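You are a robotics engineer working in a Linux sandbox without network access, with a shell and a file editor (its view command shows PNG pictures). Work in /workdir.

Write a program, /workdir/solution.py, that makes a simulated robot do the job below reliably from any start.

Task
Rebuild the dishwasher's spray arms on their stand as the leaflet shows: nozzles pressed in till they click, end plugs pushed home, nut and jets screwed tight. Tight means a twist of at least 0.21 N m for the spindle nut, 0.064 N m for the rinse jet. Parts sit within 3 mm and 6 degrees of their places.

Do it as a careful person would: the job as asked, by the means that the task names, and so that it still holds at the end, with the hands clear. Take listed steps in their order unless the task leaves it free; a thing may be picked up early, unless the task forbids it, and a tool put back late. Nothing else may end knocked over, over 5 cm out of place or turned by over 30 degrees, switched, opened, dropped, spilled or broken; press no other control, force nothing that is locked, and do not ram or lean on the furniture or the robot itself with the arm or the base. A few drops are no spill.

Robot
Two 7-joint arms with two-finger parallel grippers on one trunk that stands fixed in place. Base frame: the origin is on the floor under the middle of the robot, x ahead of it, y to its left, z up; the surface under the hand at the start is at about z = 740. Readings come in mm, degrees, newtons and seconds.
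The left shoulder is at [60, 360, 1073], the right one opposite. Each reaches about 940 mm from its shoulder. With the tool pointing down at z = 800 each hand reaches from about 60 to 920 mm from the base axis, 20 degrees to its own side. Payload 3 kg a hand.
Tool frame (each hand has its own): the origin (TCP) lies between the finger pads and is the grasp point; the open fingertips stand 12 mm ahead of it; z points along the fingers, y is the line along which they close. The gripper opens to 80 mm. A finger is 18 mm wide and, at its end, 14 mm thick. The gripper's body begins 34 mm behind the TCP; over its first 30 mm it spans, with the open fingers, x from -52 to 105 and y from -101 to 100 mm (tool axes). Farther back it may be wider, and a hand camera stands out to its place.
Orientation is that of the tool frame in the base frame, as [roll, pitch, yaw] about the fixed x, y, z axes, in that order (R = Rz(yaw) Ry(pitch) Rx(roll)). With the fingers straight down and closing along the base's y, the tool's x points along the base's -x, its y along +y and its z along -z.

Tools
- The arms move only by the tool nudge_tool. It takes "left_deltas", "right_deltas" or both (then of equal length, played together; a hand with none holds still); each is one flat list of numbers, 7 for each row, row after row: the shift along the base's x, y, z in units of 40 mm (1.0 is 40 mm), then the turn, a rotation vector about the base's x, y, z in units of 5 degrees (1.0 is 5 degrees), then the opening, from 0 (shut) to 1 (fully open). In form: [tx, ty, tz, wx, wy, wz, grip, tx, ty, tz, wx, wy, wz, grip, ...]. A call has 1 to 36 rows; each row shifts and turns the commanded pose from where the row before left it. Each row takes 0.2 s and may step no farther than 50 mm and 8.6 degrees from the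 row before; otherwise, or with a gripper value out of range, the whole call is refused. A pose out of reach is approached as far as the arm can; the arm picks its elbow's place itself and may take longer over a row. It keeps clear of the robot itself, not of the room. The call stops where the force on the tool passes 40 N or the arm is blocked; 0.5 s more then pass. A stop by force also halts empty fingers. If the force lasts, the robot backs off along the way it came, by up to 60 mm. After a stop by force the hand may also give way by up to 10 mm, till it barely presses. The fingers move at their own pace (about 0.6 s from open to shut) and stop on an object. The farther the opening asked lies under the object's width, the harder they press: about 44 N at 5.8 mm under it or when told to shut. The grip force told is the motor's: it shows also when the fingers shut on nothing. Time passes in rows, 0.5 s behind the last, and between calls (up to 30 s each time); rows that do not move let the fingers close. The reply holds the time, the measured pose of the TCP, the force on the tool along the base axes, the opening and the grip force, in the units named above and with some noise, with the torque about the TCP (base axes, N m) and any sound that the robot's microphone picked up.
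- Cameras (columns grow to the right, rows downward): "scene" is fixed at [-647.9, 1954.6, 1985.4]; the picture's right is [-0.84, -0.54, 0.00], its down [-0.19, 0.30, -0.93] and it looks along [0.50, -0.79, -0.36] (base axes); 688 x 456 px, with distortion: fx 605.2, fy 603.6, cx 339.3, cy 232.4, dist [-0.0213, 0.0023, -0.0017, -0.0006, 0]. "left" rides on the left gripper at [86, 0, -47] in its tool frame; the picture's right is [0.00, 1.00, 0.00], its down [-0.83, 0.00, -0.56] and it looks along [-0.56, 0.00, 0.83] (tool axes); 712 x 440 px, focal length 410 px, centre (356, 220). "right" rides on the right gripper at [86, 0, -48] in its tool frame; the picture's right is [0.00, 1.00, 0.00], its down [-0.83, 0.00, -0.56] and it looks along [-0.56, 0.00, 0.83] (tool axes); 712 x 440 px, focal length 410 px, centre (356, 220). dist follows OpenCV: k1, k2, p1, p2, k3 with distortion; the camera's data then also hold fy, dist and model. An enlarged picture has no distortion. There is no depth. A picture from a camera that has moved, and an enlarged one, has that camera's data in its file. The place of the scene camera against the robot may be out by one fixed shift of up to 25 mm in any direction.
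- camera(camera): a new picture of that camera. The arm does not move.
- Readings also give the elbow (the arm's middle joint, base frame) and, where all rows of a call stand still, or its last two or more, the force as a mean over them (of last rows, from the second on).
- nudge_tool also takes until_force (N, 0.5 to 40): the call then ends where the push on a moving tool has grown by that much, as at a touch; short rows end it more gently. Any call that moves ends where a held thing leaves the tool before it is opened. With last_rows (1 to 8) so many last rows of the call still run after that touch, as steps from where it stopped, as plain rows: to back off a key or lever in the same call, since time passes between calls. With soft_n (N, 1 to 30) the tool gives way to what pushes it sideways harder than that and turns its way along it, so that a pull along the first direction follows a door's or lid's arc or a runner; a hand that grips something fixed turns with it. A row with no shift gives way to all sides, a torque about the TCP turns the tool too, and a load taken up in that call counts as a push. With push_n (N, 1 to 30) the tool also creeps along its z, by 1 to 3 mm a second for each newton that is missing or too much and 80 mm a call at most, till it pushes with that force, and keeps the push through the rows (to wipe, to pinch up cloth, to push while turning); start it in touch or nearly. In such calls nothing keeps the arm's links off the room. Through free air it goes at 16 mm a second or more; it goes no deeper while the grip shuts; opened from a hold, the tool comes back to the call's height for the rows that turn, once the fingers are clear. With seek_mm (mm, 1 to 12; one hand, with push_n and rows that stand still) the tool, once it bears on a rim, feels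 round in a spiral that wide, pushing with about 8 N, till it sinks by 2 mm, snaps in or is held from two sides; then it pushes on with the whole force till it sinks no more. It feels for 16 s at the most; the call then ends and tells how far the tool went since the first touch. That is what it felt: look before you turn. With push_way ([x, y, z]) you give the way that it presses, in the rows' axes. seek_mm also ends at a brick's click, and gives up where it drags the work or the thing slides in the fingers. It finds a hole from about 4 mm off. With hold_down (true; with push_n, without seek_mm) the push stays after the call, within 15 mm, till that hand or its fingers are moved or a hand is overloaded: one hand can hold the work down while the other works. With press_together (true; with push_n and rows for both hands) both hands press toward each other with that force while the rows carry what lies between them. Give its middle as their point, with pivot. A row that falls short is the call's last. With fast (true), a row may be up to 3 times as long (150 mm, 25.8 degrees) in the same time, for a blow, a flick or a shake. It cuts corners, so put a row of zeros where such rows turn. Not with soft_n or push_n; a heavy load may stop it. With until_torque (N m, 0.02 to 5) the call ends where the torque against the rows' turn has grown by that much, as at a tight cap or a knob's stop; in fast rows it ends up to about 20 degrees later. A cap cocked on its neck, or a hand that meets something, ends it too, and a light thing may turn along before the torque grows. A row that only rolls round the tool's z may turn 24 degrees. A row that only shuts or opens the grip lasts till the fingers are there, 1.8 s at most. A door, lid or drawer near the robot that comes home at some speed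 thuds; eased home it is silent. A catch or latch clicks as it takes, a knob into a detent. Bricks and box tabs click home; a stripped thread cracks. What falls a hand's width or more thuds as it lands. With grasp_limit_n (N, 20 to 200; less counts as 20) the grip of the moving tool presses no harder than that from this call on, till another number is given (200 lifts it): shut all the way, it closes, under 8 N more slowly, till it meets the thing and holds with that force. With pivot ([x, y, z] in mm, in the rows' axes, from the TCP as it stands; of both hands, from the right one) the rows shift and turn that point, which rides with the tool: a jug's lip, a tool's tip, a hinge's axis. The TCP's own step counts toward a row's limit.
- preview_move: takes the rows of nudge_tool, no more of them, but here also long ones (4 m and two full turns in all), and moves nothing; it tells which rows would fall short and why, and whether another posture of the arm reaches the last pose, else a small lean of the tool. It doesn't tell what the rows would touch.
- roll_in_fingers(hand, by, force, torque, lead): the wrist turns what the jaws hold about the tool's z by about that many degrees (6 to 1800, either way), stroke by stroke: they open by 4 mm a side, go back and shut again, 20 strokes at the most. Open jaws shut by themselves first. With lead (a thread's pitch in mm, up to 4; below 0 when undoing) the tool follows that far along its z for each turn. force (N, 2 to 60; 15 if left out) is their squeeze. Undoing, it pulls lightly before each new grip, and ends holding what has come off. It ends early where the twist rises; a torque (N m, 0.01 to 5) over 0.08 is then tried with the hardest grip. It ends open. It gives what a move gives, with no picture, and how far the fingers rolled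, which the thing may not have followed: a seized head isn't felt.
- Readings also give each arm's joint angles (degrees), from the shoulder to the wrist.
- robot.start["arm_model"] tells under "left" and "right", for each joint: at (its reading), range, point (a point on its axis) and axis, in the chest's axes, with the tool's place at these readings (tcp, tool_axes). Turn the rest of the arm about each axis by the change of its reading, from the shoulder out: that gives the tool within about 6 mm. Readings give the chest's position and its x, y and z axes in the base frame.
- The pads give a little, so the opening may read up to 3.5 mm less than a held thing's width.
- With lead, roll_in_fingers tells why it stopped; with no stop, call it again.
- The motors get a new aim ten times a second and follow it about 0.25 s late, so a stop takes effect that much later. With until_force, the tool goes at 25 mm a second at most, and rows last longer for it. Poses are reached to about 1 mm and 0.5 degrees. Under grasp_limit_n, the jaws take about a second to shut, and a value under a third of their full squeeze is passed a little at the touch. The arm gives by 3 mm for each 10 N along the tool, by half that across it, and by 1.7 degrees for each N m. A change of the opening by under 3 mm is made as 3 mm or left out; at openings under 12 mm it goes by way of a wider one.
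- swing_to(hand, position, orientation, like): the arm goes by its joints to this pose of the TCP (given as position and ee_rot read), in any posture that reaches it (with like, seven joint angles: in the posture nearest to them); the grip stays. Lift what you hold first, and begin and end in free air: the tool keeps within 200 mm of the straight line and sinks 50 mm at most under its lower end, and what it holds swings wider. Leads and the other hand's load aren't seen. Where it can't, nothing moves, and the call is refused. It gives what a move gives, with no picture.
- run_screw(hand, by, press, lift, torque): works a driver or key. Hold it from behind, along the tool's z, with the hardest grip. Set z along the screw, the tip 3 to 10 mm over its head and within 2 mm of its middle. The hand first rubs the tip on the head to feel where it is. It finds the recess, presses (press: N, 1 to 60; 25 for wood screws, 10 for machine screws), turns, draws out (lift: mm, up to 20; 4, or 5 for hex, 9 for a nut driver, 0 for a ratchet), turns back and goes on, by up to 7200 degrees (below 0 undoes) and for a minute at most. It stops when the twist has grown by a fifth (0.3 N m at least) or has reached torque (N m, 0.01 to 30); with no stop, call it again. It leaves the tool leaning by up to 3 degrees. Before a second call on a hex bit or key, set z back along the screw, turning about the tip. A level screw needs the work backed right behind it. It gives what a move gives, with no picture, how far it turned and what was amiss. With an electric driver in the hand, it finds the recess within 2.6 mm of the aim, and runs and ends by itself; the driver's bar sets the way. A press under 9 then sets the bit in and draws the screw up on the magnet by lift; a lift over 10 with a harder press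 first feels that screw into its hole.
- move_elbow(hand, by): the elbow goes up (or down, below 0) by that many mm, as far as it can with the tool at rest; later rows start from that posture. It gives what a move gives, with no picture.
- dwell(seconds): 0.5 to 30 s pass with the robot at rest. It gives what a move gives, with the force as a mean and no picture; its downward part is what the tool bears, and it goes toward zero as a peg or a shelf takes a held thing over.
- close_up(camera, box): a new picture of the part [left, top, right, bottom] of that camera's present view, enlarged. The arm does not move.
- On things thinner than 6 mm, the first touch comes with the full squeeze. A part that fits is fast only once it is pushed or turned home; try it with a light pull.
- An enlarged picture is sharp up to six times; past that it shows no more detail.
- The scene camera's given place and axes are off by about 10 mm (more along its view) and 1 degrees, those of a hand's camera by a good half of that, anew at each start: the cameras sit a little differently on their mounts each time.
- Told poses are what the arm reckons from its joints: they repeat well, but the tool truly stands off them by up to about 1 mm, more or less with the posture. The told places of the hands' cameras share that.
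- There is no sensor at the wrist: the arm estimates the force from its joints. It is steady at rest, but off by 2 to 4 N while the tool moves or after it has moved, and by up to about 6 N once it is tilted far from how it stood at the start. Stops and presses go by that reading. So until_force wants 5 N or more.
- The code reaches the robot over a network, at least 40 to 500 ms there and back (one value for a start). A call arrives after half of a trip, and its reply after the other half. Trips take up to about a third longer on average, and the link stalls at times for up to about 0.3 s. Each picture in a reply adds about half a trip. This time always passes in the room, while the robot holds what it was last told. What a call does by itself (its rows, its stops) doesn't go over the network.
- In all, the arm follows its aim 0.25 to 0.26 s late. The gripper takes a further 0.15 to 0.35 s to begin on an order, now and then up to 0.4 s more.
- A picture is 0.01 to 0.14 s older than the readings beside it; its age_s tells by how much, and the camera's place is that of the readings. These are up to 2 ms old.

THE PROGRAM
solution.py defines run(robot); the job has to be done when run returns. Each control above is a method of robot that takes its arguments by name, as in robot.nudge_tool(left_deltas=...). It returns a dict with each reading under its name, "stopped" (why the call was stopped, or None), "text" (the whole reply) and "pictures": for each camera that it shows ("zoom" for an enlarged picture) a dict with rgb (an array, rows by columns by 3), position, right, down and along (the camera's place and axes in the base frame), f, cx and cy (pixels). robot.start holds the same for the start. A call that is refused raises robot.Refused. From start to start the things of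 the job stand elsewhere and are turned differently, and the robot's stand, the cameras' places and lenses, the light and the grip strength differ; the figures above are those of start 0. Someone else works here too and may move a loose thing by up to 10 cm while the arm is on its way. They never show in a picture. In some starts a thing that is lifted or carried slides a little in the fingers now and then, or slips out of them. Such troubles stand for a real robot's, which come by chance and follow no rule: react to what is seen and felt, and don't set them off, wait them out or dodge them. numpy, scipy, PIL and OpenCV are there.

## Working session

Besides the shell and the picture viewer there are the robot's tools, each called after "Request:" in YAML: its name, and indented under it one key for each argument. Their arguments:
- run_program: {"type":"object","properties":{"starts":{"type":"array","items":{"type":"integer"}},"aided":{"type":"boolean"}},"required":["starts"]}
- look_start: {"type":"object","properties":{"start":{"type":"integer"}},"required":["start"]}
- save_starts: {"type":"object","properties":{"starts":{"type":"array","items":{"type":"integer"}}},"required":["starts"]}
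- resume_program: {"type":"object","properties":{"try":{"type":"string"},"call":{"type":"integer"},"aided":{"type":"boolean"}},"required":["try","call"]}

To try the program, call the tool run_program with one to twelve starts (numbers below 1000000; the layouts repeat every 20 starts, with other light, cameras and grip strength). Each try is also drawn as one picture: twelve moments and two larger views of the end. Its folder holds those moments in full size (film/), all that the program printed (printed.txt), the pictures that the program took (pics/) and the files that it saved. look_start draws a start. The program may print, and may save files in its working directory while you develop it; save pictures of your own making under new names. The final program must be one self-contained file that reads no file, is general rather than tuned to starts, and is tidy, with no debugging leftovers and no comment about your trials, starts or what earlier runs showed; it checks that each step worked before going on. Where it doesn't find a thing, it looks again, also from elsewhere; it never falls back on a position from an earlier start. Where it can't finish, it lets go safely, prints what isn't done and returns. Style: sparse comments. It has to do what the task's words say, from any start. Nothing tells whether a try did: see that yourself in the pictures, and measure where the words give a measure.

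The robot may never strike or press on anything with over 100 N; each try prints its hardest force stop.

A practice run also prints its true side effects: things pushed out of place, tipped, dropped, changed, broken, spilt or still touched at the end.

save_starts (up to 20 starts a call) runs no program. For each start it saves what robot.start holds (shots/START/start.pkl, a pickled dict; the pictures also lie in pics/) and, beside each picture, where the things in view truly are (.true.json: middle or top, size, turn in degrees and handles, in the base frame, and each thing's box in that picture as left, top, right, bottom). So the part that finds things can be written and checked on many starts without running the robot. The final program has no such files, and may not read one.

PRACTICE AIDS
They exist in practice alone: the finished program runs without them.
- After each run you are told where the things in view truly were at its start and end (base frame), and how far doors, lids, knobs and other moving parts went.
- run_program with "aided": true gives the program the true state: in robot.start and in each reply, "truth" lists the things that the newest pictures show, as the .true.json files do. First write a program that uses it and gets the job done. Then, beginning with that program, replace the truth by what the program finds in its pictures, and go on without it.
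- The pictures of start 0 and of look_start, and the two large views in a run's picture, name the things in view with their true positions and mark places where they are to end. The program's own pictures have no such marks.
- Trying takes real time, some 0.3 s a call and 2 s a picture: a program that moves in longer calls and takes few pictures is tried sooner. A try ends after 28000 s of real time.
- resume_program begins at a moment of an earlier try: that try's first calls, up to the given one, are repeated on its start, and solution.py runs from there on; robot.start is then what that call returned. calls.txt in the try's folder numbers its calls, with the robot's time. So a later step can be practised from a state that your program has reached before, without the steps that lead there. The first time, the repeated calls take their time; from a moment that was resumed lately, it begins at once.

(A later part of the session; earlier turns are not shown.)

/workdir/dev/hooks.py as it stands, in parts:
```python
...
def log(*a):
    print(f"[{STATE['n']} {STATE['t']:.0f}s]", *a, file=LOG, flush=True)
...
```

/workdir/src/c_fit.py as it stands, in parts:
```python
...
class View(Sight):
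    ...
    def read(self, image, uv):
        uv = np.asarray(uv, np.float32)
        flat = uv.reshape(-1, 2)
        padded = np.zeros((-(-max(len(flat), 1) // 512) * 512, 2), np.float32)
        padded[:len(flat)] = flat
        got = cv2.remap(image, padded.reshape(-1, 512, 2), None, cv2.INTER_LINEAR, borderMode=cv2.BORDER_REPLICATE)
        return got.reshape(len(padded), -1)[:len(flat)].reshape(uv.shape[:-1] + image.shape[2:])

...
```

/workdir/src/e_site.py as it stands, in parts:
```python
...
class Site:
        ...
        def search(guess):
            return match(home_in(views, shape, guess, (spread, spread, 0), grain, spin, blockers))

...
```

Request:
run_program:
  starts: [201,202,203,204,205,206,207,208,209,210,211,212]
  aided: true

```text
start 201: the program ran to its end; ended at 865 s after 374 calls; force stops 0; side effects: none; picture: runs/046_start201/film.png
truly, at the start (base frame, mm): spray arm stand middle [583.0, -46.0, 793.0], turned -38.0 degrees; bearing bush middle [472.0, -246.0, 769.0], turned -99.0 degrees; steel wash arm middle [564.0, 352.0, 774.0], turned 17.0 degrees; square coupling middle [467.0, -313.0, 775.0], turned -99.0 degrees; steel rinse arm middle [566.0, -395.0, 768.0], turned -99.0 degrees; thrust ring middle [536.0, -256.0, 764.0], turned -99.0 degrees; arm end plug middle [655.0, 260.0, 775.0], turned -76.0 degrees; arm end plug middle [720.0, 281.0, 775.0], turned -76.0 degrees; spindle nut middle [616.0, -329.0, 768.0], turned -99.0 degrees; blue wash nozzle middle [456.0, 144.0, 748.0], turned -80.0 degrees; blue wash nozzle middle [533.0, 268.0, 763.0], turned -73.0 degrees; blue wash nozzle middle [550.0, 211.0, 763.0], turned -73.0 degrees; blue wash nozzle middle [423.0, 237.0, 748.0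], turned -11.0 degrees; red wash nozzle middle [498.0, 195.0, 763.0], turned -73.0 degrees; red wash nozzle middle [585.0, 285.0, 763.0], turned -73.0 degrees; rinse jet middle [704.0, -282.0, 765.0], turned -99.0 degrees
truly, at the end (base frame, mm): spray arm stand middle [583.0, -46.0, 793.0], turned -38.0 degrees; bearing bush middle [582.0, -46.0, 779.0], turned -76.0 degrees; steel wash arm middle [582.0, -46.0, 788.0], turned 142.0 degrees; square coupling middle [467.0, -313.0, 775.0], turned -99.0 degrees; steel rinse arm middle [565.0, -395.0, 768.0], turned -99.0 degrees; thrust ring middle [536.0, -256.0, 764.0], turned -99.0 degrees; arm end plug middle [637.0, 85.0, 749.0], turned 140.0 degrees; arm end plug middle [720.0, 281.0, 775.0], turned 153.0 degrees; spindle nut middle [714.0, 64.0, 748.0], turned -54.0 degrees; blue wash nozzle middle [456.0, 144.0, 748.0], turned -80.0 degrees; blue wash nozzle middle [533.0, 268.0, 763.0], turned -73.0 degrees; blue wash nozzle middle [550.0, 211.0, 763.0], turned -73.0 degrees; blue wash nozzle middle [423.0, 237.0, 748.0], turned -11.0 degrees; red wash nozzle middle [498.0, 195.0, 763.0], turned -73.0 degrees; red wash nozzle middle [585.0, 285.0, 763.0], turned -73.0 degrees; rinse jet middle [695.0, -341.0, 765.0], turned -99.0 degrees

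start 202: the program ran to its end; ended at 1168 s after 450 calls; force stops 0; side effects: none; picture: runs/046_start202/film.png
truly, at the start (base frame, mm): spray arm stand middle [674.0, -88.0, 793.0], turned 174.0 degrees; bearing bush middle [506.0, -348.0, 769.0], turned -73.0 degrees; steel wash arm middle [682.0, 374.0, 774.0], turned -5.0 degrees; square coupling middle [530.0, -411.0, 775.0], turned -73.0 degrees; steel rinse arm middle [655.0, -442.0, 768.0], turned -73.0 degrees; thrust ring middle [568.0, -329.0, 764.0], turned -73.0 degrees; arm end plug middle [731.0, 255.0, 775.0], turned -99.0 degrees; arm end plug middle [799.0, 249.0, 775.0], turned -99.0 degrees; spindle nut middle [671.0, -360.0, 768.0], turned -73.0 degrees; blue wash nozzle middle [473.0, 195.0, 748.0], turned -34.0 degrees; blue wash nozzle middle [500.0, 165.0, 748.0], turned 176.0 degrees; blue wash nozzle middle [561.0, 255.0, 763.0], turned 164.0 degrees; blue wash nozzle middle [670.0, 245.0, 763.0], turned -95.0 degrees; red wash nozzle middle [547.0, 122.0, 748.0], turned -167.0 degrees; red wash nozzle middle [676.0, 304.0, 763.0], turned -95.0 degrees; rinse jet middle [730.0, -279.0, 765.0], turned -73.0 degrees
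truly, at the end (base frame, mm): spray arm stand middle [686.0, -65.0, 793.0], turned 175.0 degrees; steel wash arm middle [687.0, -66.0, 788.0], turned -5.0 degrees; square coupling middle [530.0, -411.0, 775.0], turned -73.0 degrees; steel rinse arm middle [630.0, 75.0, 748.0], turned 84.0 degrees; thrust ring middle [568.0, -329.0, 764.0], turned -73.0 degrees; arm end plug middle [523.0, -201.0, 749.0], turned 173.0 degrees; arm end plug middle [799.0, 249.0, 775.0], turned 134.0 degrees; spindle nut middle [669.0, -417.0, 775.0], turned 148.0 degrees; blue wash nozzle middle [473.0, 195.0, 748.0], turned -34.0 degrees; blue wash nozzle middle [500.0, 165.0, 748.0], turned 176.0 degrees; blue wash nozzle middle [561.0, 255.0, 763.0], turned 164.0 degrees; blue wash nozzle middle [670.0, 245.0, 763.0], turned -95.0 degrees; red wash nozzle middle [547.0, 122.0, 748.0], turned -167.0 degrees; red wash nozzle middle [676.0, 304.0, 763.0], turned -95.0 degrees; rinse jet middle [730.0, -279.0, 765.0], turned -73.0 degrees; rinse jet middle [748.0, -337.0, 765.0], turned -73.0 degrees
Trying again: found no way to take the spindle nut.

start 203: the program ran to its end; ended at 1292 s after 473 calls; force stops 0; side effects: none; picture: runs/046_start203/film.png
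truly, at the start (base frame, mm): spray arm stand middle [484.0, 78.0, 793.0], turned 81.0 degrees; bearing bush middle [418.0, -165.0, 769.0], turned -99.0 degrees; steel wash arm middle [530.0, 418.0, 774.0], turned 1.0 degrees; square coupling middle [412.0, -232.0, 775.0], turned -99.0 degrees; steel rinse arm middle [510.0, -315.0, 768.0], turned -99.0 degrees; thrust ring middle [482.0, -176.0, 764.0], turned -99.0 degrees; arm end plug middle [591.0, 305.0, 775.0], turned -93.0 degrees; arm end plug middle [659.0, 306.0, 775.0], turned -93.0 degrees; spindle nut middle [562.0, -250.0, 768.0], turned -99.0 degrees; blue wash nozzle middle [421.0, 347.0, 763.0], turned -89.0 degrees; blue wash nozzle middle [517.0, 477.0, 748.0], turned -22.0 degrees; blue wash nozzle middle [476.0, 288.0, 763.0], turned -89.0 degrees; blue wash nozzle middle [531.0, 288.0, 763.0], turned -89.0 degrees; red wash nozzle middle [421.0, 287.0, 763.0], turned -89.0 degrees; red wash nozzle middle [362.0, 345.0, 748.0], turned -132.0 degrees; rinse jet middle [650.0, -203.0, 765.0], turned -99.0 degrees
truly, at the end (base frame, mm): spray arm stand middle [577.0, 57.0, 793.0], turned 62.0 degrees; steel wash arm middle [577.0, 57.0, 788.0], turned 62.0 degrees; square coupling middle [413.0, -232.0, 775.0], turned -99.0 degrees; steel rinse arm middle [431.0, 121.0, 748.0], turned -58.0 degrees; thrust ring middle [483.0, -176.0, 764.0], turned -99.0 degrees; arm end plug middle [591.0, 305.0, 775.0], turned 140.0 degrees; arm end plug middle [659.0, 306.0, 775.0], turned 140.0 degrees; spindle nut middle [562.0, -249.0, 768.0], turned -99.0 degrees; blue wash nozzle middle [421.0, 347.0, 763.0], turned -89.0 degrees; blue wash nozzle middle [517.0, 477.0, 748.0], turned -22.0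 degrees; blue wash nozzle middle [476.0, 288.0, 763.0], turned -89.0 degrees; blue wash nozzle middle [531.0, 288.0, 763.0], turned -89.0 degrees; red wash nozzle middle [520.0, 405.0, 770.0], turned -145.0 degrees; red wash nozzle middle [362.0, 345.0, 748.0], turned -132.0 degrees; rinse jet middle [629.0, -179.0, 771.0], turned -29.0 degrees; rinse jet middle [641.0, -262.0, 765.0], turned -99.0 degrees

start 204: the program ran to its end; ended at 793 s after 362 calls; force stops 0; side effects: none; picture: runs/046_start204/film.png
truly, at the start (base frame, mm): spray arm stand middle [635.0, 45.0, 793.0], turned 10.0 degrees; bearing bush middle [487.0, -214.0, 769.0], turned -99.0 degrees; steel wash arm middle [583.0, 375.0, 774.0], turned 0.0 degrees; square coupling middle [482.0, -281.0, 775.0], turned -99.0 degrees; steel rinse arm middle [581.0, -363.0, 768.0], turned -99.0 degrees; thrust ring middle [552.0, -224.0, 764.0], turned -99.0 degrees; arm end plug middle [643.0, 261.0, 775.0], turned -93.0 degrees; arm end plug middle [711.0, 262.0, 775.0], turned -93.0 degrees; spindle nut middle [631.0, -297.0, 768.0], turned -99.0 degrees; blue wash nozzle middle [473.0, 305.0, 763.0], turned -90.0 degrees; blue wash nozzle middle [499.0, 168.0, 748.0], turned -43.0 degrees; blue wash nozzle middle [528.0, 245.0, 763.0], turned -90.0 degrees; blue wash nozzle middle [543.0, 424.0, 748.0], turned 59.0 degrees; red wash nozzle middle [414.0, 234.0, 748.0], turned -142.0 degrees; red wash nozzle middle [583.0, 305.0, 763.0], turned -90.0 degrees; rinse jet middle [720.0, -250.0, 765.0], turned -99.0 degrees
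truly, at the end (base frame, mm): spray arm stand middle [635.0, 45.0, 793.0], turned 10.0 degrees; bearing bush middle [634.0, 45.0, 779.0], turned 110.0 degrees; steel wash arm middle [634.0, 45.0, 788.0], turned 10.0 degrees; square coupling middle [482.0, -281.0, 775.0], turned -99.0 degrees; steel rinse arm middle [700.0, -95.0, 748.0], turned 70.0 degrees; thrust ring middle [574.0, -211.0, 773.0], turned -98.0 degrees; arm end plug middle [643.0, 261.0, 775.0], turned 116.0 degrees; arm end plug middle [711.0, 262.0, 775.0], turned 116.0 degrees; spindle nut middle [631.0, -297.0, 768.0], turned -99.0 degrees; blue wash nozzle middle [473.0, 305.0, 763.0], turned -90.0 degrees; blue wash nozzle middle [544.0, 127.0, 749.0], turned 137.0 degrees; blue wash nozzle middle [528.0, 245.0, 763.0], turned -90.0 degrees; blue wash nozzle middle [543.0, 424.0, 748.0], turned 59.0 degrees; red wash nozzle middle [414.0, 234.0, 748.0], turned -142.0 degrees; red wash nozzle middle [575.0, 365.0, 770.0], turned -126.0 degrees; rinse jet middle [720.0, -250.0, 765.0], turned -99.0 degrees
Trying again: found no way to take the rinse arm.
Trying again: found no way to take the rinse arm.

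start 205: the program ran to its end; ended at 1113 s after 418 calls; force stops 1, the hardest at 40 N; side effects: none; picture: runs/046_start205/film.png
truly, at the start (base frame, mm): spray arm stand middle [685.0, -92.0, 793.0], turned -111.0 degrees; bearing bush middle [541.0, -321.0, 769.0], turned -99.0 degrees; steel wash arm middle [656.0, 303.0, 774.0], turned -3.0 degrees; square coupling middle [535.0, -388.0, 775.0], turned -99.0 degrees; steel rinse arm middle [634.0, -470.0, 768.0], turned -99.0 degrees; thrust ring middle [605.0, -331.0, 764.0], turned -99.0 degrees; arm end plug middle [711.0, 186.0, 775.0], turned -96.0 degrees; arm end plug middle [779.0, 183.0, 775.0], turned -96.0 degrees; spindle nut middle [685.0, -404.0, 768.0], turned -99.0 degrees; blue wash nozzle middle [543.0, 238.0, 763.0], turned -93.0 degrees; blue wash nozzle middle [598.0, 235.0, 763.0], turned -93.0 degrees; blue wash nozzle middle [505.0, 110.0, 748.0], turned 146.0 degrees; blue wash nozzle middle [650.0, 173.0, 763.0], turned -93.0 degrees; red wash nozzle middle [474.0, 227.0, 748.0], turned 75.0 degrees; red wash nozzle middle [619.0, 376.0, 748.0], turned 27.0 degrees; rinse jet middle [773.0, -358.0, 765.0], turned -99.0 degrees
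truly, at the end (base frame, mm): spray arm stand middle [685.0, -92.0, 793.0], turned -111.0 degrees; steel wash arm middle [686.0, -92.0, 788.0], turned -111.0 degrees; square coupling middle [540.0, -357.0, 775.0], turned -87.0 degrees; steel rinse arm middle [555.0, 11.0, 748.0], turned -51.0 degrees; thrust ring middle [605.0, -331.0, 764.0], turned -99.0 degrees; arm end plug middle [711.0, 186.0, 775.0], turned 151.0 degrees; arm end plug middle [779.0, 183.0, 775.0], turned 151.0 degrees; spindle nut middle [656.0, -446.0, 775.0], turned -1.0 degrees; blue wash nozzle middle [543.0, 238.0, 763.0], turned -93.0 degrees; blue wash nozzle middle [598.0, 235.0, 763.0], turned -93.0 degrees; blue wash nozzle middle [505.0, 110.0, 748.0], turned 146.0 degrees; blue wash nozzle middle [650.0, 173.0, 763.0], turned -93.0 degrees; red wash nozzle middle [474.0, 227.0, 748.0], turned 75.0 degrees; red wash nozzle middle [619.0, 376.0, 748.0], turned 27.0 degrees; rinse jet middle [773.0, -358.0, 765.0], turned -99.0 degrees; rinse jet middle [764.0, -417.0, 765.0], turned -99.0 degrees

start 206: the program ran to its end; ended at 909 s after 427 calls; force stops 0; side effects: none; picture: runs/046_start206/film.png
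truly, at the start (base frame, mm): spray arm stand middle [595.0, -25.0, 793.0], turned 9.0 degrees; bearing bush middle [460.0, -265.0, 769.0], turned -84.0 degrees; steel wash arm middle [577.0, 450.0, 774.0], turned -3.0 degrees; square coupling middle [472.0, -331.0, 775.0], turned -84.0 degrees; steel rinse arm middle [588.0, -386.0, 768.0], turned -84.0 degrees; thrust ring middle [525.0, -259.0, 764.0], turned -84.0 degrees; arm end plug middle [631.0, 333.0, 775.0], turned -96.0 degrees; arm end plug middle [699.0, 330.0, 775.0], turned -96.0 degrees; spindle nut middle [621.0, -309.0, 768.0], turned -84.0 degrees; blue wash nozzle middle [464.0, 386.0, 763.0], turned -93.0 degrees; blue wash nozzle middle [519.0, 383.0, 763.0], turned -93.0 degrees; blue wash nozzle middle [516.0, 323.0, 763.0], turned -93.0 degrees; blue wash nozzle middle [571.0, 320.0, 763.0], turned -93.0 degrees; red wash nozzle middle [461.0, 326.0, 763.0], turned -93.0 degrees; red wash nozzle middle [402.0, 362.0, 748.0], turned 37.0 degrees; rinse jet middle [694.0, -241.0, 765.0], turned -84.0 degrees
truly, at the end (base frame, mm): spray arm stand middle [595.0, -25.0, 793.0], turned 9.0 degrees; bearing bush middle [595.0, -26.0, 779.0], turned -69.0 degrees; steel wash arm middle [595.0, -26.0, 788.0], turned 9.0 degrees; square coupling middle [476.0, -384.0, 776.0], turned 93.0 degrees; steel rinse arm middle [494.0, 129.0, 748.0], turned 39.0 degrees; thrust ring middle [525.0, -259.0, 764.0], turned -84.0 degrees; arm end plug middle [631.0, 333.0, 775.0], turned 107.0 degrees; arm end plug middle [644.0, 152.0, 749.0], turned -171.0 degrees; spindle nut middle [621.0, -311.0, 768.0], turned -84.0 degrees; blue wash nozzle middle [464.0, 386.0, 763.0], turned -93.0 degrees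; blue wash nozzle middle [519.0, 383.0, 763.0], turned -93.0 degrees; blue wash nozzle middle [516.0, 323.0, 763.0], turned -93.0 degrees; blue wash nozzle middle [571.0, 320.0, 763.0], turned -93.0 degrees; red wash nozzle middle [461.0, 326.0, 763.0], turned -93.0 degrees; red wash nozzle middle [402.0, 362.0, 748.0], turned 37.0 degrees; rinse jet middle [694.0, -241.0, 765.0], turned -84.0 degrees
Trying again: the fingers did not close on the bearing bush.

start 207: the program ran to its end; ended at 956 s after 413 calls; force stops 0; side effects: none; picture: runs/046_start207/film.png
truly, at the start (base frame, mm): spray arm stand middle [582.0, -94.0, 793.0], turned -13.0 degrees; bearing bush middle [498.0, -260.0, 769.0], turned -88.0 degrees; steel wash arm middle [595.0, 375.0, 774.0], turned 0.0 degrees; square coupling middle [506.0, -327.0, 775.0], turned -88.0 degrees; steel rinse arm middle [618.0, -389.0, 768.0], turned -88.0 degrees; thrust ring middle [563.0, -258.0, 764.0], turned -88.0 degrees; arm end plug middle [655.0, 261.0, 775.0], turned -94.0 degrees; arm end plug middle [723.0, 261.0, 775.0], turned -94.0 degrees; spindle nut middle [655.0, -315.0, 768.0], turned -88.0 degrees; blue wash nozzle middle [425.0, 312.0, 748.0], turned -60.0 degrees; blue wash nozzle middle [600.0, 172.0, 748.0], turned 50.0 degrees; blue wash nozzle middle [540.0, 245.0, 763.0], turned -90.0 degrees; blue wash nozzle middle [595.0, 245.0, 763.0], turned -90.0 degrees; red wash nozzle middle [500.0, 176.0, 748.0], turned -70.0 degrees; red wash nozzle middle [595.0, 305.0, 763.0], turned -90.0 degrees; rinse jet middle [733.0, -252.0, 765.0], turned -88.0 degrees
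truly, at the end (base frame, mm): spray arm stand middle [621.0, -33.0, 793.0], turned -11.0 degrees; steel wash arm middle [621.0, -34.0, 788.0], turned -11.0 degrees; square coupling middle [506.0, -327.0, 775.0], turned -88.0 degrees; steel rinse arm middle [694.0, 99.0, 748.0], turned 79.0 degrees; thrust ring middle [563.0, -258.0, 764.0], turned -88.0 degrees; arm end plug middle [655.0, 261.0, 775.0], turned -40.0 degrees; arm end plug middle [505.0, 357.0, 769.0], turned 169.0 degrees; spindle nut middle [635.0, -362.0, 775.0], turned 0.0 degrees; blue wash nozzle middle [425.0, 312.0, 748.0], turned -60.0 degrees; blue wash nozzle middle [600.0, 172.0, 748.0], turned 50.0 degrees; blue wash nozzle middle [540.0, 245.0, 763.0], turned -90.0 degrees; blue wash nozzle middle [595.0, 245.0, 763.0], turned -90.0 degrees; red wash nozzle middle [500.0, 176.0, 748.0], turned -70.0 degrees; red wash nozzle middle [595.0, 305.0, 763.0], turned -90.0 degrees; rinse jet middle [733.0, -252.0, 765.0], turned -88.0 degrees; rinse jet middle [735.0, -312.0, 765.0], turned -88.0 degrees
Trying again: the right arm did not get through (stopped in row 7 (right hand): the held thing left the tool; the commanded pose is now the measured one).

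start 208: the program ran to its end; ended at 682 s after 317 calls; force stops 0; side effects: none; picture: runs/046_start208/film.png
truly, at the start (base frame, mm): spray arm stand middle [626.0, 66.0, 793.0], turned -165.0 degrees; bearing bush middle [504.0, -250.0, 769.0], turned -73.0 degrees; steel wash arm middle [645.0, 475.0, 774.0], turned 0.0 degrees; square coupling middle [529.0, -313.0, 775.0], turned -73.0 degrees; steel rinse arm middle [653.0, -343.0, 768.0], turned -73.0 degrees; thrust ring middle [566.0, -231.0, 764.0], turned -73.0 degrees; arm end plug middle [705.0, 361.0, 775.0], turned -94.0 degrees; arm end plug middle [773.0, 361.0, 775.0], turned -94.0 degrees; spindle nut middle [670.0, -261.0, 768.0], turned -73.0 degrees; blue wash nozzle middle [472.0, 344.0, 748.0], turned -80.0 degrees; blue wash nozzle middle [467.0, 369.0, 748.0], turned 151.0 degrees; blue wash nozzle middle [561.0, 527.0, 748.0], turned -84.0 degrees; blue wash nozzle middle [683.0, 280.0, 748.0], turned -14.0 degrees; red wash nozzle middle [514.0, 279.0, 748.0], turned -89.0 degrees; red wash nozzle middle [645.0, 405.0, 763.0], turned -90.0 degrees; rinse jet middle [728.0, -180.0, 765.0], turned -73.0 degrees
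truly, at the end (base frame, mm): spray arm stand middle [623.0, 89.0, 793.0], turned -163.0 degrees; bearing bush middle [623.0, 89.0, 779.0], turned -174.0 degrees; steel wash arm middle [624.0, 89.0, 788.0], turned 17.0 degrees; steel rinse arm middle [776.0, -39.0, 748.0], turned 75.0 degrees; thrust ring middle [595.0, -69.0, 744.0], turned -175.0 degrees; arm end plug middle [705.0, 361.0, 775.0], turned 152.0 degrees; arm end plug middle [773.0, 361.0, 775.0], turned 152.0 degrees; spindle nut middle [670.0, -261.0, 768.0], turned -73.0 degrees; blue wash nozzle middle [472.0, 344.0, 748.0], turned -80.0 degrees; blue wash nozzle middle [467.0, 369.0, 748.0], turned 151.0 degrees; blue wash nozzle middle [561.0, 527.0, 748.0], turned -84.0 degrees; blue wash nozzle middle [683.0, 280.0, 748.0], turned -14.0 degrees; red wash nozzle middle [514.0, 279.0, 748.0], turned -89.0 degrees; red wash nozzle middle [614.0, 171.0, 748.0], turned -164.0 degrees

start 209: the program ran to its end; ended at 1569 s after 566 calls; force stops 0; side effects: none; picture: runs/046_start209/film.png
truly, at the start (base frame, mm): spray arm stand middle [603.0, -69.0, 793.0], turned -118.0 degrees; bearing bush middle [477.0, -357.0, 769.0], turned -93.0 degrees; steel wash arm middle [595.0, 325.0, 774.0], turned 0.0 degrees; square coupling middle [479.0, -425.0, 775.0], turned -93.0 degrees; steel rinse arm middle [586.0, -496.0, 768.0], turned -93.0 degrees; thrust ring middle [542.0, -361.0, 764.0], turned -93.0 degrees; arm end plug middle [655.0, 211.0, 775.0], turned -94.0 degrees; arm end plug middle [723.0, 211.0, 775.0], turned -94.0 degrees; spindle nut middle [629.0, -425.0, 768.0], turned -93.0 degrees; blue wash nozzle middle [449.0, 126.0, 748.0], turned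 -9.0 degrees; blue wash nozzle middle [533.0, 128.0, 748.0], turned -165.0 degrees; blue wash nozzle middle [581.0, 126.0, 748.0], turned -75.0 degrees; blue wash nozzle middle [425.0, 279.0, 748.0], turned 4.0 degrees; red wash nozzle middle [485.0, 195.0, 763.0], turned -90.0 degrees; red wash nozzle middle [595.0, 255.0, 763.0], turned -90.0 degrees; rinse jet middle [712.0, -369.0, 765.0], turned -93.0 degrees
truly, at the end (base frame, mm): spray arm stand middle [603.0, -69.0, 793.0], turned -118.0 degrees; steel wash arm middle [604.0, -70.0, 788.0], turned 62.0 degrees; square coupling middle [479.0, -425.0, 775.0], turned -93.0 degrees; steel rinse arm middle [675.0, -522.0, 768.0], turned -118.0 degrees; thrust ring middle [542.0, -361.0, 764.0], turned -93.0 degrees; arm end plug middle [596.0, -509.0, 769.0], turned 64.0 degrees; arm end plug middle [699.0, 172.0, 769.0], turned 62.0 degrees; spindle nut middle [607.0, -293.0, 755.0], turned 2.0 degrees; blue wash nozzle middle [449.0, 126.0, 748.0], turned -9.0 degrees; blue wash nozzle middle [533.0, 128.0, 748.0], turned -165.0 degrees; blue wash nozzle middle [581.0, 126.0, 748.0], turned -75.0 degrees; blue wash nozzle middle [425.0, 279.0, 748.0], turned 4.0 degrees; red wash nozzle middle [485.0, 195.0, 763.0], turned -90.0 degrees; red wash nozzle middle [595.0, 255.0, 763.0], turned -90.0 degrees
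Trying again: the rinse arm is out of reach.
Trying again: the rinse arm is out of reach.
Trying again: found no way to take the rinse arm.
Trying again: found no way to take the rinse arm.

start 210: the program ran to its end; ended at 884 s after 401 calls; force stops 0; side effects: none; picture: runs/046_start210/film.png
truly, at the start (base frame, mm): spray arm stand middle [550.0, 97.0, 793.0], turned 52.0 degrees; bearing bush middle [469.0, -130.0, 769.0], turned -100.0 degrees; steel wash arm middle [592.0, 517.0, 774.0], turned -6.0 degrees; square coupling middle [462.0, -197.0, 775.0], turned -100.0 degrees; steel rinse arm middle [560.0, -280.0, 768.0], turned -100.0 degrees; thrust ring middle [533.0, -141.0, 764.0], turned -100.0 degrees; arm end plug middle [641.0, 398.0, 775.0], turned -100.0 degrees; arm end plug middle [708.0, 391.0, 775.0], turned -100.0 degrees; spindle nut middle [611.0, -215.0, 768.0], turned -100.0 degrees; blue wash nozzle middle [460.0, 317.0, 748.0], turned 128.0 degrees; blue wash nozzle middle [442.0, 273.0, 748.0], turned -167.0 degrees; blue wash nozzle middle [525.0, 394.0, 763.0], turned -96.0 degrees; blue wash nozzle middle [600.0, 319.0, 750.0], turned -177.0 degrees; red wash nozzle middle [499.0, 578.0, 748.0], turned 30.0 degrees; red wash nozzle middle [585.0, 448.0, 763.0], turned -96.0 degrees; rinse jet middle [700.0, -169.0, 765.0], turned -100.0 degrees
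truly, at the end (base frame, mm): spray arm stand middle [550.0, 97.0, 793.0], turned 52.0 degrees; bearing bush middle [550.0, 97.0, 779.0], turned -86.0 degrees; steel wash arm middle [550.0, 97.0, 788.0], turned 52.0 degrees; square coupling middle [453.0, -239.0, 775.0], turned 52.0 degrees; steel rinse arm middle [680.0, 1.0, 748.0], turned -68.0 degrees; thrust ring middle [533.0, -141.0, 764.0], turned -100.0 degrees; arm end plug middle [641.0, 398.0, 775.0], turned -180.0 degrees; arm end plug middle [708.0, 391.0, 775.0], turned -180.0 degrees; spindle nut middle [580.0, -266.0, 768.0], turned 120.0 degrees; blue wash nozzle middle [600.0, 319.0, 750.0], turned -177.0 degrees
Trying again: the left arm did not get through (stopped in row 4 (left hand): the held thing left the tool; the commanded pose is now the measured one).
Trying again: the right arm did not get through (stopped in row 6 (right hand): the held thing left the tool; the commanded pose is now the measured one).

start 211: the program ran to its end; ended at 1057 s after 426 calls; force stops 0; side effects: none; picture: runs/046_start211/film.png
truly, at the start (base frame, mm): spray arm stand middle [577.0, -27.0, 793.0], turned 29.0 degrees; bearing bush middle [392.0, -244.0, 769.0], turned -92.0 degrees; steel wash arm middle [577.0, 423.0, 774.0], turned -7.0 degrees; square coupling middle [395.0, -312.0, 775.0], turned -92.0 degrees; steel rinse arm middle [503.0, -381.0, 768.0], turned -92.0 degrees; thrust ring middle [457.0, -247.0, 764.0], turned -92.0 degrees; arm end plug middle [623.0, 302.0, 775.0], turned -100.0 degrees; arm end plug middle [691.0, 294.0, 775.0], turned -100.0 degrees; spindle nut middle [545.0, -309.0, 768.0], turned -92.0 degrees; blue wash nozzle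 middle [460.0, 366.0, 763.0], turned -97.0 degrees; blue wash nozzle middle [543.0, 173.0, 748.0], turned -166.0 degrees; blue wash nozzle middle [391.0, 351.0, 748.0], turned -166.0 degrees; blue wash nozzle middle [562.0, 294.0, 763.0], turned -97.0 degrees; red wash nozzle middle [452.0, 307.0, 763.0], turned -97.0 degrees; red wash nozzle middle [395.0, 253.0, 748.0], turned -88.0 degrees; rinse jet middle [627.0, -252.0, 765.0], turned -92.0 degrees
truly, at the end (base frame, mm): spray arm stand middle [577.0, -27.0, 793.0], turned 29.0 degrees; bearing bush middle [577.0, -27.0, 779.0], turned -71.0 degrees; steel wash arm middle [578.0, -28.0, 788.0], turned 29.0 degrees; square coupling middle [395.0, -312.0, 775.0], turned -92.0 degrees; steel rinse arm middle [446.0, 90.0, 748.0], turned -121.0 degrees; thrust ring middle [457.0, -247.0, 764.0], turned -92.0 degrees; arm end plug middle [633.0, 153.0, 749.0], turned -151.0 degrees; arm end plug middle [661.0, -105.0, 749.0], turned -91.0 degrees; spindle nut middle [545.0, -309.0, 768.0], turned -92.0 degrees; blue wash nozzle middle [460.0, 366.0, 763.0], turned -97.0 degrees; blue wash nozzle middle [543.0, 173.0, 748.0], turned -166.0 degrees; blue wash nozzle middle [391.0, 351.0, 748.0], turned -166.0 degrees; blue wash nozzle middle [562.0, 294.0, 763.0], turned -97.0 degrees; red wash nozzle middle [452.0, 307.0, 763.0], turned -97.0 degrees; red wash nozzle middle [395.0, 253.0, 748.0], turned -88.0 degrees; rinse jet middle [627.0, -252.0, 765.0], turned -92.0 degrees

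start 212: the program ran to its end; ended at 1994 s after 1040 calls; force stops 0; side effects: none; picture: runs/046_start212/film.png
truly, at the start (base frame, mm): spray arm stand middle [515.0, -7.0, 793.0], turned -38.0 degrees; bearing bush middle [404.0, -323.0, 769.0], turned -73.0 degrees; steel wash arm middle [545.0, 375.0, 774.0], turned 0.0 degrees; square coupling middle [428.0, -386.0, 775.0], turned -73.0 degrees; steel rinse arm middle [553.0, -417.0, 768.0], turned -73.0 degrees; thrust ring middle [467.0, -304.0, 764.0], turned -73.0 degrees; arm end plug middle [605.0, 261.0, 775.0], turned -94.0 degrees; arm end plug middle [673.0, 261.0, 775.0], turned -94.0 degrees; spindle nut middle [570.0, -336.0, 768.0], turned -73.0 degrees; blue wash nozzle middle [375.0, 241.0, 748.0], turned -73.0 degrees; blue wash nozzle middle [445.0, 175.0, 748.0], turned -45.0 degrees; blue wash nozzle middle [483.0, 425.0, 748.0], turned 176.0 degrees; blue wash nozzle middle [510.0, 172.0, 748.0], turned 84.0 degrees; red wash nozzle middle [435.0, 245.0, 763.0], turned -90.0 degrees; red wash nozzle middle [372.0, 294.0, 748.0], turned 23.0 degrees; rinse jet middle [629.0, -255.0, 765.0], turned -73.0 degrees
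truly, at the end (base frame, mm): spray arm stand middle [515.0, -7.0, 793.0], turned -38.0 degrees; bearing bush middle [515.0, -6.0, 779.0], turned -74.0 degrees; steel wash arm middle [514.0, -6.0, 788.0], turned -38.0 degrees; square coupling middle [428.0, -386.0, 775.0], turned -73.0 degrees; steel rinse arm middle [641.0, 90.0, 748.0], turned 52.0 degrees; thrust ring middle [467.0, -304.0, 764.0], turned -73.0 degrees; arm end plug middle [622.0, 275.0, 769.0], turned -38.0 degrees; arm end plug middle [553.0, 174.0, 755.0], turned 94.0 degrees; spindle nut middle [570.0, -336.0, 768.0], turned -73.0 degrees; blue wash nozzle middle [375.0, 241.0, 748.0], turned -73.0 degrees; blue wash nozzle middle [445.0, 175.0, 748.0], turned -45.0 degrees; blue wash nozzle middle [483.0, 425.0, 748.0], turned 176.0 degrees; blue wash nozzle middle [510.0, 172.0, 748.0], turned 84.0 degrees; red wash nozzle middle [435.0, 245.0, 763.0], turned -90.0 degrees; red wash nozzle middle [372.0, 294.0, 748.0], turned 23.0 degrees; rinse jet middle [629.0, -255.0, 765.0], turned -73.0 degrees
Trying again: found no way to take the end plug.
```

```bash
cd /workdir; cat > dev/sab.py <<'E'
import re,sys,glob
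for f in sorted(glob.glob(f'/workdir/runs/{sys.argv[1]}_start*/log.txt')):
    print('==',f.split('/')[-2]); L=open(f).read().split('\n'); cur=None
    for i,l in enumerate(L):
        if 'SABOTAGE' in l:
            name=re.search(r'SABOTAGE (\w+ \w+) (\w+)',l); t=next((x for x in L[i:i+30] if 'TRUTH' in x),'')
            import ast
            try: T=ast.literal_eval(t[t.index('TRUTH')+6:].replace('np.float64',''))
            except Exception: T=[]
            p=[float(x) for x in re.findall(r'-?[\d.]+',l[l.rindex('['):])]
            T=sorted(T,key=lambda t:(t[1][0]-p[0])**2+(t[1][1]-p[1])**2)[:1]
            cur=f'{l.split()[0]} {name[1]} {name[2]} {[(t[1][2],t[3]) for t in T]}: '
        elif cur is not None:
            if '] askew' in l: cur+='A'+l.split()[-1]+' '
            elif '] found '+name[1] in l: cur+='f '
            elif '] plan' in l: cur+='R ' if 'RELAY' in l else 'P '
            elif '] grip' in l: cur+='g '
            elif 'TROUBLE' in l: cur+='T '
            elif 'RESULT' in l: print('  ',cur,l[l.index('RESULT')+7:]); cur=None
        if 'NO SPOT' in l or 'Traceback' in l: print('  ',l[:100])
E
python3 dev/sab.py 046
```

```text
== 046_start201
   [96 wash arm plate [(760.0, 24)]: A0.69 R g f P g  wash seated
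   [263 spindle nut plate [(753.0, 40)]: f P f P A0.67 P g  nut got
   [334 end plug plate [(749.0, 13)]: f P g  plug got
== 046_start202
   [60 bearing bush plate [(755.0, 27)]: f R f P A0.7 P g  bush seated
   [181 431s] NO SPOT
   [230 end plug board [(749.0, 0)]: f P g  plug got
   [286 spindle nut board [(755.0, 90)]: f R T P g R g P g  nut got
== 046_start203
   [93 wash arm plate [(760.0, 25)]: A0.74 R g f P g  wash seated
   [226 rinse arm board [(763.0, 9)]: f R R f P A0.65 P g  rinse got
   [303 red nozzle plate [(751.0, 130)]: f R f P A0.65 R g f P g  red got
   [417 rinse jet plate [(747.0, 90)]: f R g P g  jet got
== 046_start204
   [56 bearing bush board [(751.0, 115)]: f R g P g  bush seated
   [174 rinse arm board [(766.0, 11)]: f T T A0.71 P g  rinse got
   [230 red nozzle board [(749.0, 90)]: f R g P g  red got
   [299 thrust ring board [(753.0, 90)]: f R g P g  ring got
== 046_start205
   [90 wash arm plate [(760.0, 22)]: A0.71 R g f P g  wash seated
   [218 rinse arm flip [(768.0, 180)]: f R g R g R g P g  rinse got
   [333 spindle nut board [(748.0, 180)]: f R g P g  nut got
== 046_start206
   [120 wash arm plate [(760.0, 22)]: f P f P A0.8 R g f P g  wash seated
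   [207 rinse arm flip [(779.0, 6)]: f R f R A0.73 P g  rinse got
   [276 end plug board [(749.0, 0)]: f P g  plug got
   [332 rinse jet board [(765.0, 0)]: f R g R g R g P g  jet got
== 046_start207
   [111 wash arm board [(772.0, 14)]: A0.76 R g f P g  wash seated
   [247 rinse arm board [(748.0, 0)]: f P g  rinse got
   [298 spindle nut board [(748.0, 180)]: f R g P g  nut got
   [374 end plug board [(749.0, 167)]: f P g  plug got
== 046_start208
   [59 bearing bush board [(751.0, 115)]: f R g P g  bush seated
   [167 336s] NO SPOT
   [212 thrust ring plate [(750.0, 28)]: f P g P g  ring got
   [282 red nozzle plate [(749.0, 90)]: f P g  red got
== 046_start209
   [92 wash arm plate [(760.0, 24)]: f P f P A0.69 R g f P g  wash seated
   [192 rinse arm board [(760.0, 11)]: f P f R A0.74 R R R R R R R R R R R R T f P A0.74 R R R R R R R R R R R R T f P A0.73 R g f T T A0.7 P g  rinse got
   [380 spindle nut board [(755.0, 90)]: f P g  nut got
   [437 end plug plate [(761.0, 73)]: f R f R A0.65 R g f R g f R g P g  plug got
== 046_start210
   [92 wash arm plate [(759.0, 20)]: f P g T f P g  wash seated
   [160 rinse arm board [(763.0, 11)]: f R f P A0.76 R g f P g  rinse got
   [252 square coupling plate [(756.0, 53)]: f P g P g  coupling got
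   [330 spindle nut board [(755.0, 90)]: f R g P g T f P g  nut got
== 046_start211
   [93 wash arm plate [(759.0, 19)]: A0.79 R g f P g  wash seated
   [236 rinse arm board [(764.0, 11)]: f R f R A0.66 R g f P g  rinse got
   [326 end plug plate [(749.0, 180)]: f P g  plug got
   [383 end plug plate [(749.0, 0)]: f P g  plug got
== 046_start212
   [91 wash arm plate [(759.0, 18)]: f P f P A0.76 R g f P g  wash seated
   [193 rinse arm board [(756.0, 40)]: f R f R A0.74 R g f P g  rinse got
   [304 rinse jet board [(765.0, 0)]: f R g R g R g R g R g R g R g R g R g R g R g R g R g R g R g R g R g R g R g R g R g R g R g R g R g R g R g R g R g R g R g R g R g R g R g R g  jet FAILED could not fit the rinse jet
   [980 end plug board [(755.0, 90)]: f T R g P g  plug got
```

```bash
cd /workdir; W=190 dev/lg 046_start212 304 | grep -v "preview\|board\|rock" | head -44; echo; grep -n "stops so far" runs/046_start205/log.txt | head -1 | cut -c1-330;  W=190 dev/lg 046_start209 192 | grep "plan\|short\|askew" | head -12
```

```text
[308 777s] TRUTH [('rinse jet', [629.0, -255.0, 765.0], -73.0, 0)]
[310 788s]   . swing_to {'hand': 'left', 'position': [620.0, 280.0, 1060.0], 'orientation': [180, 0, 180], 'like': [-1.658895742582589, 3.7018462446920304, 9.960895189546765, 115.65218628432
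[314 795s] sight 314 blue nozzle [-0.03  0.15  0.    0.   -0.    0.11] 0.65
[314 795s] sight 314 blue nozzle [  0.62  -1.38  -0.     0.    -0.   -15.89] 0.54
[314 795s] sight 312 blue nozzle [-1.35  0.86  0.01  0.   -0.    0.11] 0.74
[314 795s] sight 312 blue nozzle [-0.87  1.54  0.    0.    0.   -5.18] 0.77
[314 795s] sight 314 red nozzle [-2.1   1.26 -0.    0.    0.    0.  ] 0.67
[314 795s] sight 314 red nozzle [-0.54  0.27  0.    0.    0.    0.79] 0.54
[314 795s] sight 312 end plug [-1.73  2.15 -0.    0.    0.    2.45] 0.78
[314 795s] sight 312 end plug [-1.78  1.82  0.    0.    0.    2.57] 0.78
[314 795s] sight 312 rinse arm [-1.11  2.21 -0.02  0.    0.    0.26] 0.83
[314 795s] found rinse jet [635.3 170.6 747.4] z[0.97 0.24 0.  ] yaw 14.0 0.72
[314 795s] plan rinse jet left 81.9 RELAY [635.27 170.64 747.35] [-76.   7.] [515.   230.   767.35] [44.  7.] [-5.14  6.7   5.  ] 22.0 7.0
[318 810s] sight 318 rinse arm [ 0.78 -0.65 -0.07  0.    0.    0.28] 0.71
[318 810s] sight 318 rinse jet [ 0.33 -0.83 -0.    0.   -0.    1.09] 0.76
[319 810s] sight 319 rinse jet [ 0.05 -0.03  0.03  0.    0.    0.2 ] 0.8
[321 815s]   . nudge_tool {'left_deltas': 6, 'until_force': 9} [641.5, 170.0, 756.0] [-179.8, -7.6, 105.5] F[-1.7, -1.3, 1.2] T[0.2, -0.08, -0.19] w35.8 g0.1 q[5, 43, 14, 106, -26, 39, -37]
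[325 821s] grip rinse jet 21.0 22.0 [-0.27  0.17  0.04 -0.05  0.19  0.22]
[329 831s]   . nudge_tool {'left_deltas': 15, 'until_force': 5} [511.9, 233.8, 775.8] [179.8, -7.7, -136.2] F[0.4, -0.8, 2.7] T[0.05, 0.19, 0.1] w21.0 g34.2 q[10, 24, 5, 139, 12, 22, 47] sto
[329 831s] laid [-0.26 -0.41  0.02  0.    0.28 -0.24] [ 0.4 -0.8  2.7]
[332 836s] plan rinse jet left 79.3 RELAY [515.   230.   767.35] [-46.   8.] [500.   345.   767.35] [44.  8.] [-8.38  0.    4.4 ] 17.0 7.0
[336 843s] sight 336 blue nozzle [ 0.04 -0.52 -0.01 -0.   -0.    2.89] 0.66
[336 843s] sight 336 rinse jet [-0.01 -0.04 -0.    0.   -0.   -0.25] 0.7
[337 843s] sight 337 rinse jet [-0.05 -0.04  0.04  0.   -0.   -0.14] 0.78
[341 851s]   . nudge_tool {'left_deltas': 7, 'until_force': 9} [512.2, 233.1, 775.6] [179.7, -7.7, 133.7] F[0.7, 0.3, 1.6] T[-0.07, 0.13, -0.21] w31.0 g0.1 q[6, 24, 9, 137, -18, 27, -15]
[343 854s] grip rinse jet 15.6 17.0 [ 0.3   0.29 -0.17 -0.14 -0.14  0.08]
[347 864s]   . nudge_tool {'left_deltas': 15, 'until_force': 5} [496.5, 341.8, 775.3] [179.9, -7.7, -136.2] F[-0.3, -2.4, 1.0] T[0.16, -0.09, -0.05] w15.6 g34.2 q[1, 21, 2, 144, 14, 21, 33] 
[347 864s] laid [-0.35 -0.16 -0.28 -0.07  0.21 -0.23] [-0.3 -2.4  1. ]
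[350 868s] plan rinse jet left 78.2 RELAY [500.   345.   767.35] [44.  8.] [515.   230.   767.35] [44.  8.] [-8.38  0.    4.4 ] 17.0 7.0
[354 873s] sight 354 rinse jet [-0.2   0.33 -0.   -0.    0.   -0.4 ] 0.7
[355 873s] sight 355 rinse jet [ 0.02 -0.03  0.04 -0.   -0.    0.07] 0.78
[357 878s]   . nudge_tool {'left_deltas': 6, 'until_force': 9} [496.6, 341.3, 775.7] [-179.7, -7.3, -136.2] F[1.1, -0.5, 2.1] T[0.09, 0.05, 0.05] w31.6 g0.0 q[1, 21, 2, 144, 14, 21, 33]
[362 884s] grip rinse jet 15.6 17.0 [-0.25 -0.37  0.04 -0.14  0.14  0.12]
[366 893s]   . nudge_tool {'left_deltas': 15, 'until_force': 5} [512.0, 226.9, 775.7] [179.9, -7.6, -136.0] F[-1.6, -1.2, 1.3] T[0.36, -0.39, 0.0] w15.6 g34.0 q[12, 24, 4, 138, 12, 22, 48] s
[366 893s] laid [ 0.5   0.28 -0.05  0.    0.14 -0.03] [-1.6 -1.2  1.3]
[369 897s] plan rinse jet left 78.9 RELAY [515.   230.   767.35] [44.  8.] [500.   345.   767.35] [44.  8.] [-8.38  0.    4.4 ] 17.0 7.0
[373 902s] sight 373 blue nozzle [-0.21 -0.44 -0.01 -0.   -0.   -0.3 ] 0.73
[373 902s] sight 373 rinse jet [ 0.    0.44 -0.01  0.    0.   -0.16] 0.69
[374 902s] sight 374 rinse jet [-0.02  0.    0.05 -0.   -0.    0.09] 0.76
[376 907s]   . nudge_tool {'left_deltas': 7, 'until_force': 9} [512.1, 227.6, 775.6] [-179.8, -7.2, -136.0] F[-0.1, -0.7, 0.9] T[0.18, 0.06, 0.03] w31.6 g0.1 q[12, 24, 4, 139, 13, 22, 48]
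[378 910s] grip rinse jet 15.6 17.0 [-0.41  0.01  0.03  0.    0.14  0.04]
[382 918s]   . nudge_tool {'left_deltas': 15, 'until_force': 5} [496.4, 342.1, 775.5] [-179.9, -7.4, -135.9] F[-2.2, -1.0, 1.3] T[0.2, -0.24, -0.14] w15.6 g34.2 q[1, 21, 1, 144, 14, 21, 33] 
[382 918s] laid [-0.22  0.37 -0.25 -0.   -0.14  0.1 ] [-2.2 -1.   1.3]
[385 922s] plan rinse jet left 78.2 RELAY [500.   345.   767.35] [44.  8.] [515.   230.   767.35] [44.  8.] [-8.38  0.    4.4 ] 17.0 7.0

479:[358 956s]   . nudge_tool {'right_deltas': 15, 'until_force': 5} [654.5, -453.5, 782.0] [-179.8, 45.0, -89.9] F[-0.1, -1.6, -2.4] T[0.4, -0.07, -0.06] w29.2 g35.4 q[-46, 50, 30, 102, 23, 54, -129] head pan, tilt: [-3.0, 46.5] stops so far: 1, the hardest at 40 N stopped in row 10 (right hand): the force on the tool passed it
[200 487s] plan rinse arm right 0.7 final [ 563.05 -261.45  740.01] [149.  -7.] [604.3  -68.38 811.64] [152.  -8.] [ 0.93  0.   15.09] 31.8 3.0
[256 707s] plan rinse arm right 73.4 RELAY [ 560.53 -259.68  755.99] [-29.   7.] [500.  35. 756.] [31.  7.] [-0.93  0.    0.91] 31.8 7.0
[273 760s] askew rinse arm [ 561.11 -265.74  763.  ] [ 560.7 -267.5  753.3] z[0.   0.18 0.98] yaw 146.7 [ 560.74 -266.05  761.15] 0.74
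[273 760s] plan rinse arm right 18.6 RELAY [ 560.74 -267.47  753.28] [-123.   14.] [ 675. -520.  760.] [-60.  22.] [ 0.   22.34 18.7 ] 31.8 3.0
[273 760s] plan rinse arm right 18.8 RELAY [ 560.74 -267.47  753.28] [ 57. -14.] [ 675. -520.  760.] [ 60. -22.] [ 0.   22.34 18.7 ] 31.8 3.0
[273 760s] plan rinse arm right 20.7 RELAY [ 560.74 -267.47  753.28] [-123.   22.] [ 675. -520.  760.] [-90.  30.] [ 0.   23.01 16.2 ] 31.8 3.0
[273 760s] plan rinse arm right 20.9 RELAY [ 560.74 -267.47  753.28] [ 57. -22.] [ 675. -520.  760.] [ 60. -30.] [ 0.   23.01 16.2 ] 31.8 3.0
[273 760s] plan rinse arm right 31.6 RELAY [ 560.74 -267.47  753.28] [-123.   14.] [ 675. -520.  760.] [-60.  22.] [ 0.   22.34 18.7 ] 31.8 3.0
[273 760s] plan rinse arm right 31.8 RELAY [ 560.74 -267.47  753.28] [ 57. -14.] [ 675. -520.  760.] [ 60. -22.] [ 0.   22.34 18.7 ] 31.8 3.0
[273 760s] plan rinse arm right 33.7 RELAY [ 560.74 -267.47  753.28] [-123.   22.] [ 675. -520.  760.] [-90.  30.] [ 0.   23.01 16.2 ] 31.8 3.0
[273 760s] plan rinse arm right 33.9 RELAY [ 560.74 -267.47  753.28] [ 57. -22.] [ 675. -520.  760.] [ 60. -30.] [ 0.   23.01 16.2 ] 31.8 3.0
[273 760s] plan rinse arm right 44.6 RELAY [ 560.74 -267.47  753.28] [-123.   14.] [ 675. -520.  760.] [-60.  22.] [ 0.   22.34 18.7 ] 31.8 3.0
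```

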